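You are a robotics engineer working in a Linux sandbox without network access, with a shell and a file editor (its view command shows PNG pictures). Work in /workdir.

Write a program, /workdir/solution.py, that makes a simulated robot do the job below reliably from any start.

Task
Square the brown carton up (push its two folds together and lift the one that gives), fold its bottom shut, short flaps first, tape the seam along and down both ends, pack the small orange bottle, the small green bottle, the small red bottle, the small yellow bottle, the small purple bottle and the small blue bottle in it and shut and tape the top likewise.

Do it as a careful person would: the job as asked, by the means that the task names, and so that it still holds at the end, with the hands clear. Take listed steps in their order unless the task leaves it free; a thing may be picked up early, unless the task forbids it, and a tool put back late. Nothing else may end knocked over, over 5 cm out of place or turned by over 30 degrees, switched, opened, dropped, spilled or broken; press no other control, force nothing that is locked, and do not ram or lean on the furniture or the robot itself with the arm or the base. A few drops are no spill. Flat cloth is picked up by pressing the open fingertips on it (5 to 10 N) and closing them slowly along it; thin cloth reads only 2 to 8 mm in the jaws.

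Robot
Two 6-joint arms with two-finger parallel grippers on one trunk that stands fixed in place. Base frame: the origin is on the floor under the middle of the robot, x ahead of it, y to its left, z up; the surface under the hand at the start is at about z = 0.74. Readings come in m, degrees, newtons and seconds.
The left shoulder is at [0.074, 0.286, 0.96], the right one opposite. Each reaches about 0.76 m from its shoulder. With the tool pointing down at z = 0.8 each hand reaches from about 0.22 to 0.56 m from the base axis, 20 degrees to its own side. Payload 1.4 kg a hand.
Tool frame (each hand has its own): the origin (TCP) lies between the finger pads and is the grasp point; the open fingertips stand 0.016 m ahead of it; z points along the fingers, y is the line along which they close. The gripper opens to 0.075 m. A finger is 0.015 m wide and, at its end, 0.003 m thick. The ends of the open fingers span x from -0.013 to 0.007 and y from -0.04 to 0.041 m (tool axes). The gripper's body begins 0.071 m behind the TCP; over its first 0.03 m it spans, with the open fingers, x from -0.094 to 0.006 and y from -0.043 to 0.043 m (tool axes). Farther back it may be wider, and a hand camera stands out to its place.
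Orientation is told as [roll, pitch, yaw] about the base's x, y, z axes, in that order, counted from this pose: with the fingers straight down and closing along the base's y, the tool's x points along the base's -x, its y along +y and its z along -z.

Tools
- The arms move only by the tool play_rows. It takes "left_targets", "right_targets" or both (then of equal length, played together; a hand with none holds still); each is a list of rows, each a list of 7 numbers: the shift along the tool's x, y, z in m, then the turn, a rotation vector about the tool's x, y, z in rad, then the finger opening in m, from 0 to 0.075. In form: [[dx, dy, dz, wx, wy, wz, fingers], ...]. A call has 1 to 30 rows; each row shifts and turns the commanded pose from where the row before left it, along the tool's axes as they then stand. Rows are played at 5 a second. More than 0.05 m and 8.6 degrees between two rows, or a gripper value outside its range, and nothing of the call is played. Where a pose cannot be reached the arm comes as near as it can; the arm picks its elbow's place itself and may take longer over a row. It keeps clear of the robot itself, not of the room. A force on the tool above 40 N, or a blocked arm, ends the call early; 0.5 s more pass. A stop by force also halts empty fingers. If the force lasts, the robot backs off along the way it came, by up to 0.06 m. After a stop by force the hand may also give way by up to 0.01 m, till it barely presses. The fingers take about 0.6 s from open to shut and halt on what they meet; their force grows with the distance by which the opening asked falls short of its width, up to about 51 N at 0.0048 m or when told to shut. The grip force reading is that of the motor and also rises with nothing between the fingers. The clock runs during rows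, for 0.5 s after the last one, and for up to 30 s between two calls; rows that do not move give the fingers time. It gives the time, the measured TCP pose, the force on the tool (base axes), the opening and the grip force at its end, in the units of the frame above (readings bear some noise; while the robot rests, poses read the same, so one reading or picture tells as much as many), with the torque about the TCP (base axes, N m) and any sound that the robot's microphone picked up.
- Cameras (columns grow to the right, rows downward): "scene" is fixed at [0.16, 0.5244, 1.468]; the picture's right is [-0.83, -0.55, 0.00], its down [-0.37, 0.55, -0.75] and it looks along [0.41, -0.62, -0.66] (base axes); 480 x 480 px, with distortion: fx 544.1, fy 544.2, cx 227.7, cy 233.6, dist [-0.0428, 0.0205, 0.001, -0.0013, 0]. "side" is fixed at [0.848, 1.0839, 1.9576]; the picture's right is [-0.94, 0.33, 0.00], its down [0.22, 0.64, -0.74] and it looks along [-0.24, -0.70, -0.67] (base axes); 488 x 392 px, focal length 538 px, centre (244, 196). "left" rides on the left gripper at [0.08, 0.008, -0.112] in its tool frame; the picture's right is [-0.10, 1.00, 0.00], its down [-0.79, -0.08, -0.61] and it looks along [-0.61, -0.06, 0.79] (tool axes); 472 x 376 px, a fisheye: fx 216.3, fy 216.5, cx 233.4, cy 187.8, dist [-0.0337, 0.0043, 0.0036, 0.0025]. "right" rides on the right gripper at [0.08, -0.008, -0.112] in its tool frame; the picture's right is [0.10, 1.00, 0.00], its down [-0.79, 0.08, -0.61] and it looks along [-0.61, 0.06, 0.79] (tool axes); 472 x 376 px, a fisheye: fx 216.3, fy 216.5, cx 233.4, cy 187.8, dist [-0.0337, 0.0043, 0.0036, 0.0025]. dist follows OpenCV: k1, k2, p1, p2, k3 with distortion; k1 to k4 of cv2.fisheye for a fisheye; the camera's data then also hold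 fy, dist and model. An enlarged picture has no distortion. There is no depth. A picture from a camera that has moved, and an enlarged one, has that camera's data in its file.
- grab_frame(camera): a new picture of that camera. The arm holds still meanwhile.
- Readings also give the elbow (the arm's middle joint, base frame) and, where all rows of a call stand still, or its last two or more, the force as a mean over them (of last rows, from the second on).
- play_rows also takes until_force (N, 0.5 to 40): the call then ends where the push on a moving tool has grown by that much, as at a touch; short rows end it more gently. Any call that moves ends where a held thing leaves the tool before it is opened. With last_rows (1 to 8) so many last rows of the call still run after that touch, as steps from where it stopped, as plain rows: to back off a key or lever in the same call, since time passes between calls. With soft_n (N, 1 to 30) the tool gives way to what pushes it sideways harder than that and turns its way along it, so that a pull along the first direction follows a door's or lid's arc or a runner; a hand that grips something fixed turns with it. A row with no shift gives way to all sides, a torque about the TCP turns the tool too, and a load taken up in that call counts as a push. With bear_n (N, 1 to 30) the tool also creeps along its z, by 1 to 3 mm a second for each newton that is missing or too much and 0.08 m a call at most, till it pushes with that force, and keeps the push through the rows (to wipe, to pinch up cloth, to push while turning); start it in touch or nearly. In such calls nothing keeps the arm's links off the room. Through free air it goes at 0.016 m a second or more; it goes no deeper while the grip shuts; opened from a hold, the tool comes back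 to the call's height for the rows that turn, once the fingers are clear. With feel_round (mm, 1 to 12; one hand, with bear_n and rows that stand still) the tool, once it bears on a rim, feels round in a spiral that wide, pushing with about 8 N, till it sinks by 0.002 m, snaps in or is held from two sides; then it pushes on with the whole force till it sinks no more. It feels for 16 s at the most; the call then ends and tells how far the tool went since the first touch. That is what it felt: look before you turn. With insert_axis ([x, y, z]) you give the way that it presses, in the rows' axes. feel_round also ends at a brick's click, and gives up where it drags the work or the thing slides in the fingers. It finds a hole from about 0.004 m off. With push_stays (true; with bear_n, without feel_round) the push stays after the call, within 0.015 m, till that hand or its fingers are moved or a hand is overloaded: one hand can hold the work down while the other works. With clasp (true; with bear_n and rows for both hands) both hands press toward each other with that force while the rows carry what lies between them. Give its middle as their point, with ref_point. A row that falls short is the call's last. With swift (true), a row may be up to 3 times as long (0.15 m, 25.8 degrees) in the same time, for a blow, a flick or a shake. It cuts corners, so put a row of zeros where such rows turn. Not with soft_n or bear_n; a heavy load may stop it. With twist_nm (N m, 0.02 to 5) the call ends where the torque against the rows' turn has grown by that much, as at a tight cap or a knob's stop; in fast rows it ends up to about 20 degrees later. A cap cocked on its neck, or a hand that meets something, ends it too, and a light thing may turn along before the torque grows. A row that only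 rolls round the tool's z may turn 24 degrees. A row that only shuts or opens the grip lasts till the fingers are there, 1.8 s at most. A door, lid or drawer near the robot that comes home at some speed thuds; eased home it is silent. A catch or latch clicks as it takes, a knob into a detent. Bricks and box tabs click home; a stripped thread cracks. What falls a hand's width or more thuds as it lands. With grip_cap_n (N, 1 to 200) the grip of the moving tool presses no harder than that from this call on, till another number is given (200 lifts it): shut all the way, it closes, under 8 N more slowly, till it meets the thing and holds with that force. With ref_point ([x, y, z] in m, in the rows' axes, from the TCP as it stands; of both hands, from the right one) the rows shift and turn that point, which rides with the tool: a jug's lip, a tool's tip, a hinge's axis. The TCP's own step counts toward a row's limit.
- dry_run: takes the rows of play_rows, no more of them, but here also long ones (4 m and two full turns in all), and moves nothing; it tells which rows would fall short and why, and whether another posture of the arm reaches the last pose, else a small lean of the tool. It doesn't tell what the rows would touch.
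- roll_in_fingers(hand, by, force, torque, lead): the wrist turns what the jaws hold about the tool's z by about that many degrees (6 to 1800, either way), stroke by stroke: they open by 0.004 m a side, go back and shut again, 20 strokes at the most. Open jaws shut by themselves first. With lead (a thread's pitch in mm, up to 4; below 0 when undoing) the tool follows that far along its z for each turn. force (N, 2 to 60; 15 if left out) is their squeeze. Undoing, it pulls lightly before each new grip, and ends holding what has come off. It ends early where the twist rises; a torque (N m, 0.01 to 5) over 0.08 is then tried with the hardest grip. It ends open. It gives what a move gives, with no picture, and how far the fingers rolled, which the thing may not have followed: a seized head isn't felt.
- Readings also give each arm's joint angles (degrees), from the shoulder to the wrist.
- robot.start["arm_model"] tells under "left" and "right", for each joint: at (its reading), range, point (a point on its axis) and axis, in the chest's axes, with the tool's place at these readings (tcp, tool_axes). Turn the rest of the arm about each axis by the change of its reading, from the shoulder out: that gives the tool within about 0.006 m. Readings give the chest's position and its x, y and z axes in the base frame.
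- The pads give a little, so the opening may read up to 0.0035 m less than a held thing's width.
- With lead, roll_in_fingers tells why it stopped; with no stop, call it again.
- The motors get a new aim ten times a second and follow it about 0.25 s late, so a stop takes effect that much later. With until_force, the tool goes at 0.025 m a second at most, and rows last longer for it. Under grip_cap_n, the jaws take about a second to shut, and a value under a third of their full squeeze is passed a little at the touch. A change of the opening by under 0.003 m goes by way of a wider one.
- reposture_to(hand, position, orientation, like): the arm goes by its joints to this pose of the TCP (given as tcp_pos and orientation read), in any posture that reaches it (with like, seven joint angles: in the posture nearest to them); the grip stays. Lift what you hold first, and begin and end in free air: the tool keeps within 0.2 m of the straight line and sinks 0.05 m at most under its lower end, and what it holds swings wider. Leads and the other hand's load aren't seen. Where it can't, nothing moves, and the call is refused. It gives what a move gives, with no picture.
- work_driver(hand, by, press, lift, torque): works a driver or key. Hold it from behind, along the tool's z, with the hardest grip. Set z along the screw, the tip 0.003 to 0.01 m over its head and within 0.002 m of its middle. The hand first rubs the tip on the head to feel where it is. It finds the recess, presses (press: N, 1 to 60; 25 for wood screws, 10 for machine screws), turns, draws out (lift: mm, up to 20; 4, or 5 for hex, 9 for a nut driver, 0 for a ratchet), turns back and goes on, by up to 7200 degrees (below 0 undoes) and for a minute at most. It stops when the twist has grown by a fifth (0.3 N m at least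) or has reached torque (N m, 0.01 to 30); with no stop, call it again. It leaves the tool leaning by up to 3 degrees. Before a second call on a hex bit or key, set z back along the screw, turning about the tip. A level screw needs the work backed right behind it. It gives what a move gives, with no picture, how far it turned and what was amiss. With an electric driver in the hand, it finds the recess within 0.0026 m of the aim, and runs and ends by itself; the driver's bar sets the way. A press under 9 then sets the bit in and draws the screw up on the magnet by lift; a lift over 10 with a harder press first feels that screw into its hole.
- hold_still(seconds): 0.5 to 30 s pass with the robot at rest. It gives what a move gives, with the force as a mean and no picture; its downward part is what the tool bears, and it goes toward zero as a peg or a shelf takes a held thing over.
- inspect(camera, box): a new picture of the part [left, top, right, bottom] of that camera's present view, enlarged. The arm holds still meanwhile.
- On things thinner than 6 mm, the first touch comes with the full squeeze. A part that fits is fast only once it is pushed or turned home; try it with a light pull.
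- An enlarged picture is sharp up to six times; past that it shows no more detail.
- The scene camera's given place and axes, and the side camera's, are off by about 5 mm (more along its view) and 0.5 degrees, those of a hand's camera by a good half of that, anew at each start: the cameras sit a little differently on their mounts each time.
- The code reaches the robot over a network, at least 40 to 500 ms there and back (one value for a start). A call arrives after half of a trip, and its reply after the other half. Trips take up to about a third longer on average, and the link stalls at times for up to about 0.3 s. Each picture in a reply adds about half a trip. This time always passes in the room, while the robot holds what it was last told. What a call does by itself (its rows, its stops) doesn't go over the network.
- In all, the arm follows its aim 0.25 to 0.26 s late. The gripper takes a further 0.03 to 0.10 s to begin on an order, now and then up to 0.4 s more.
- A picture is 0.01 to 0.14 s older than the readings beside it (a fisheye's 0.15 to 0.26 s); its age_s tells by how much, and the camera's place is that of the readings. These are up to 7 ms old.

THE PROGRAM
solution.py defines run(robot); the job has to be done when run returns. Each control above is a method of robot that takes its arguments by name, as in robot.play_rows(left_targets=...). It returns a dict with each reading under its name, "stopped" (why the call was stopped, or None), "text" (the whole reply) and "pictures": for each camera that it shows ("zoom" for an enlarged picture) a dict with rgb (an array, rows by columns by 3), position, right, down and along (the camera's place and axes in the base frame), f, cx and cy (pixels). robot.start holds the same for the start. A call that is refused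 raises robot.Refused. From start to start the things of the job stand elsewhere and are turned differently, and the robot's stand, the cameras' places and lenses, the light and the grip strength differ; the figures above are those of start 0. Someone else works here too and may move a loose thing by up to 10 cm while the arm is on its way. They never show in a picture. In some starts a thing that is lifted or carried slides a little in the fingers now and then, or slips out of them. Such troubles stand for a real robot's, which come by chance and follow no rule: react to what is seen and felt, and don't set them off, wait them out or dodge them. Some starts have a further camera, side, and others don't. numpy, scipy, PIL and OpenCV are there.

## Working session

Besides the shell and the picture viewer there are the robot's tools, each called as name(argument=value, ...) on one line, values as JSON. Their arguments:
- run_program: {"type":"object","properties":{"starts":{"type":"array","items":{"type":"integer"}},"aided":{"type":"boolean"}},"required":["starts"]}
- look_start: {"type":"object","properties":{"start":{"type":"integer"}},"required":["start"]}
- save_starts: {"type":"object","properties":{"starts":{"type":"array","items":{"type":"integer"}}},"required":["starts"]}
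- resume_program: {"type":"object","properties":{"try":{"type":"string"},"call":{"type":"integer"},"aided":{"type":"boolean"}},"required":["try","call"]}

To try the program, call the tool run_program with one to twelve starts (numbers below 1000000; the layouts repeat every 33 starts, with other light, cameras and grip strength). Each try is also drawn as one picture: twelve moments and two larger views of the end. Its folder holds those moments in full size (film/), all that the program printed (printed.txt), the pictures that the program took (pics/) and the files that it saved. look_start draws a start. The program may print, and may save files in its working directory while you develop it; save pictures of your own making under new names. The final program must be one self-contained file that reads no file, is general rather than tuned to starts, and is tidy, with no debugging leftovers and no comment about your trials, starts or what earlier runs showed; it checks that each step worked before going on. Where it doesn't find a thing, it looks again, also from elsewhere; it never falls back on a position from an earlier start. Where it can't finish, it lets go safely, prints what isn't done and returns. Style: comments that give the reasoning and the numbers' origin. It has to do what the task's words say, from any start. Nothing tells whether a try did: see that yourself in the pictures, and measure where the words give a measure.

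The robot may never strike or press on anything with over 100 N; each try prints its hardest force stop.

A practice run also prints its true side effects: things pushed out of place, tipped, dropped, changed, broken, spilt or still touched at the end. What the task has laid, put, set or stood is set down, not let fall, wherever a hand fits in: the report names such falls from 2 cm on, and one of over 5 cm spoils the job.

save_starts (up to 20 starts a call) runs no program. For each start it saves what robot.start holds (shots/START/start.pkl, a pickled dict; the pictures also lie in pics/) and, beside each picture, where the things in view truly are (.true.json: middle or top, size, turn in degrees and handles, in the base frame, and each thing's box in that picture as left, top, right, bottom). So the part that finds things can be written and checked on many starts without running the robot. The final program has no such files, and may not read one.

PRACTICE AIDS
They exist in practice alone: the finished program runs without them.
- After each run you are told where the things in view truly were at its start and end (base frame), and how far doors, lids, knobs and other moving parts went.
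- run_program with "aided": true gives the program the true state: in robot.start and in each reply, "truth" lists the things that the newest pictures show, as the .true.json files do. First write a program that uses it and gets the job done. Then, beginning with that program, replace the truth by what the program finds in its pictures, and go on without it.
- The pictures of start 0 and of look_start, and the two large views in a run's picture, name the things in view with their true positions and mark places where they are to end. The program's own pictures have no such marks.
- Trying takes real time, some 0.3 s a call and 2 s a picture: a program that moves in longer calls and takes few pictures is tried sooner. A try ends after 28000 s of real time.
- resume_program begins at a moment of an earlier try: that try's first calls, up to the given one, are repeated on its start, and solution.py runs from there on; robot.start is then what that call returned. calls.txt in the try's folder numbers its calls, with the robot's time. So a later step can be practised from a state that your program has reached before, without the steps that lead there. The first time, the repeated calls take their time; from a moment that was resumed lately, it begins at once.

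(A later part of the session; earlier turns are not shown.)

View /workdir/v/s078.png

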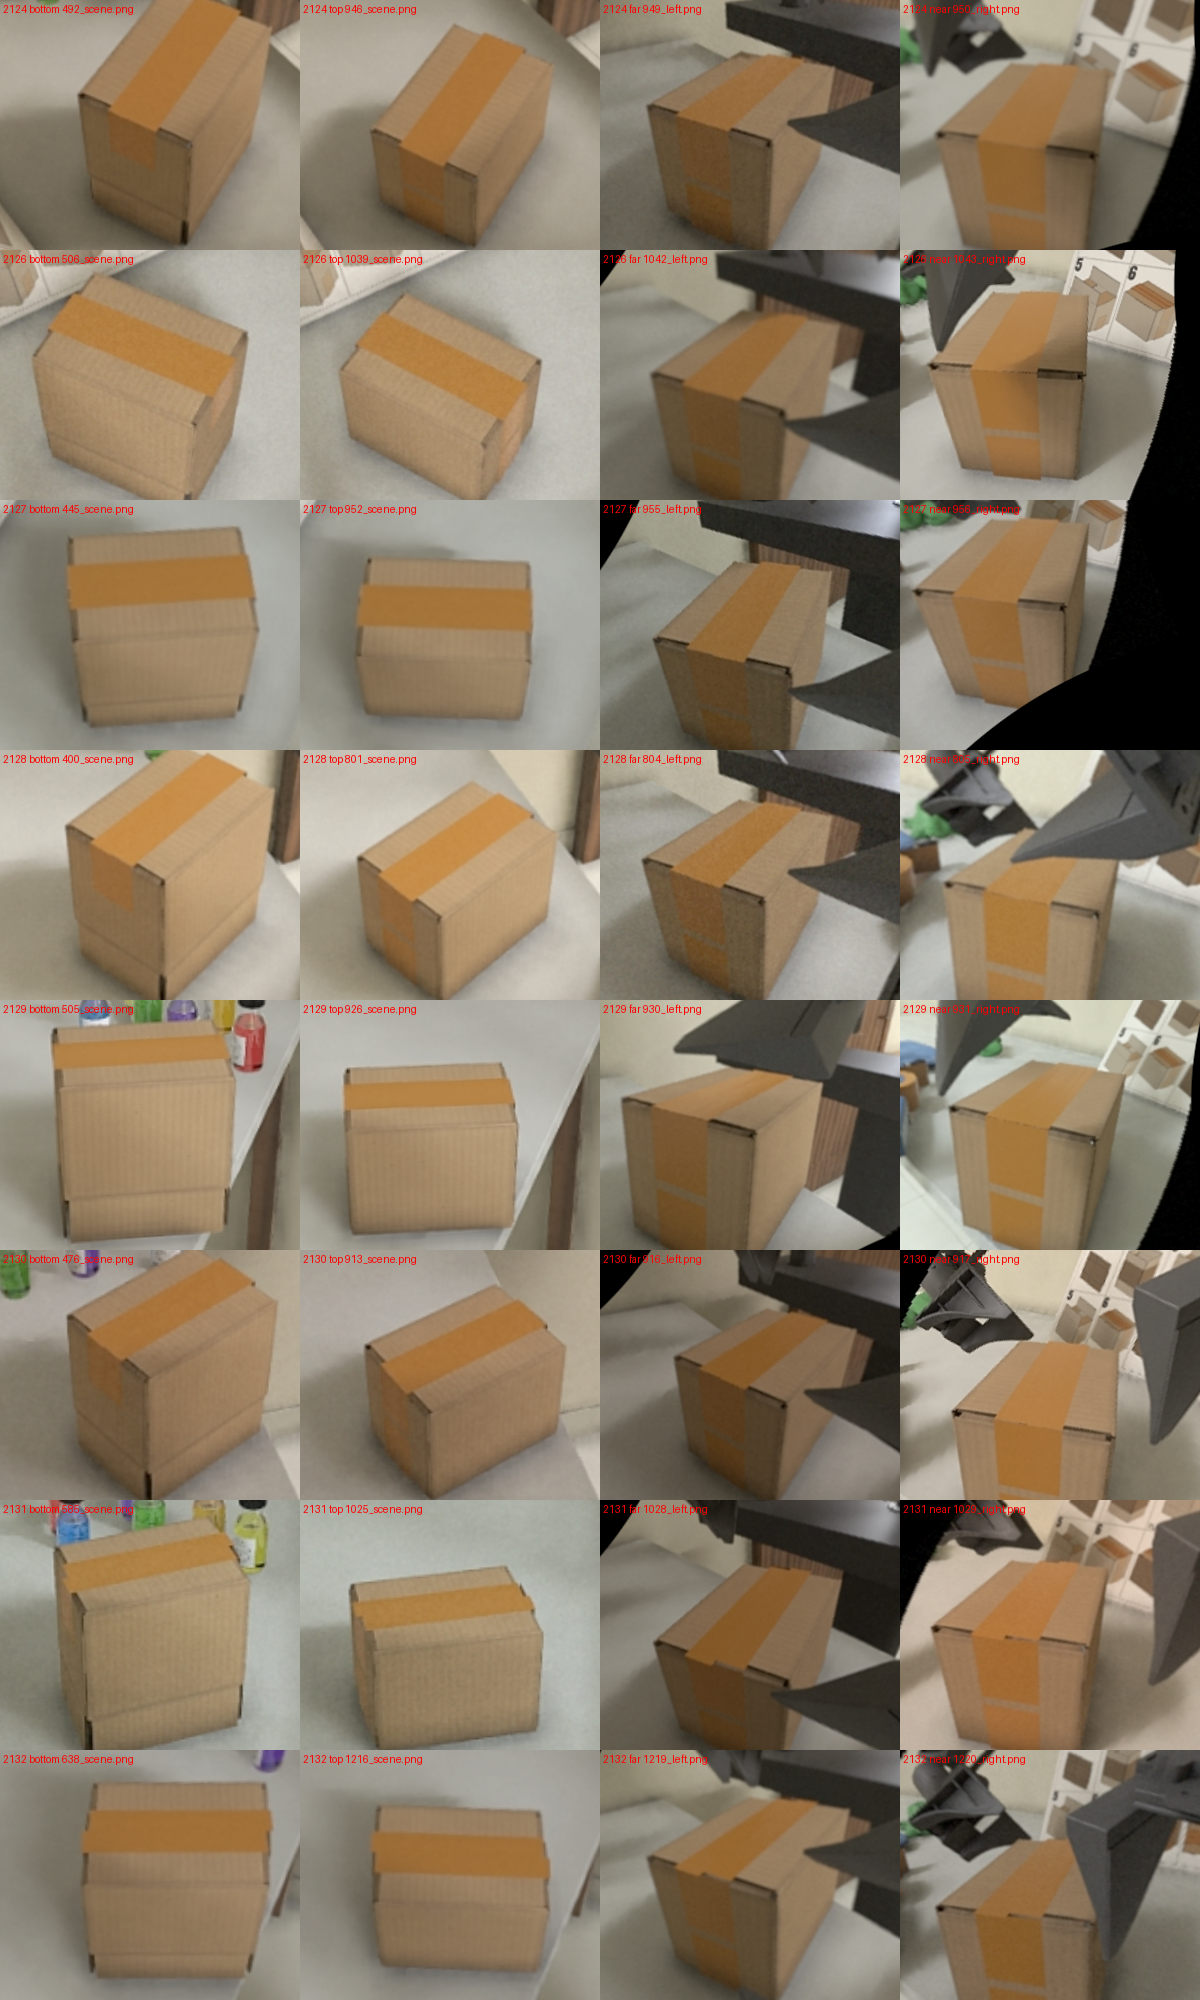

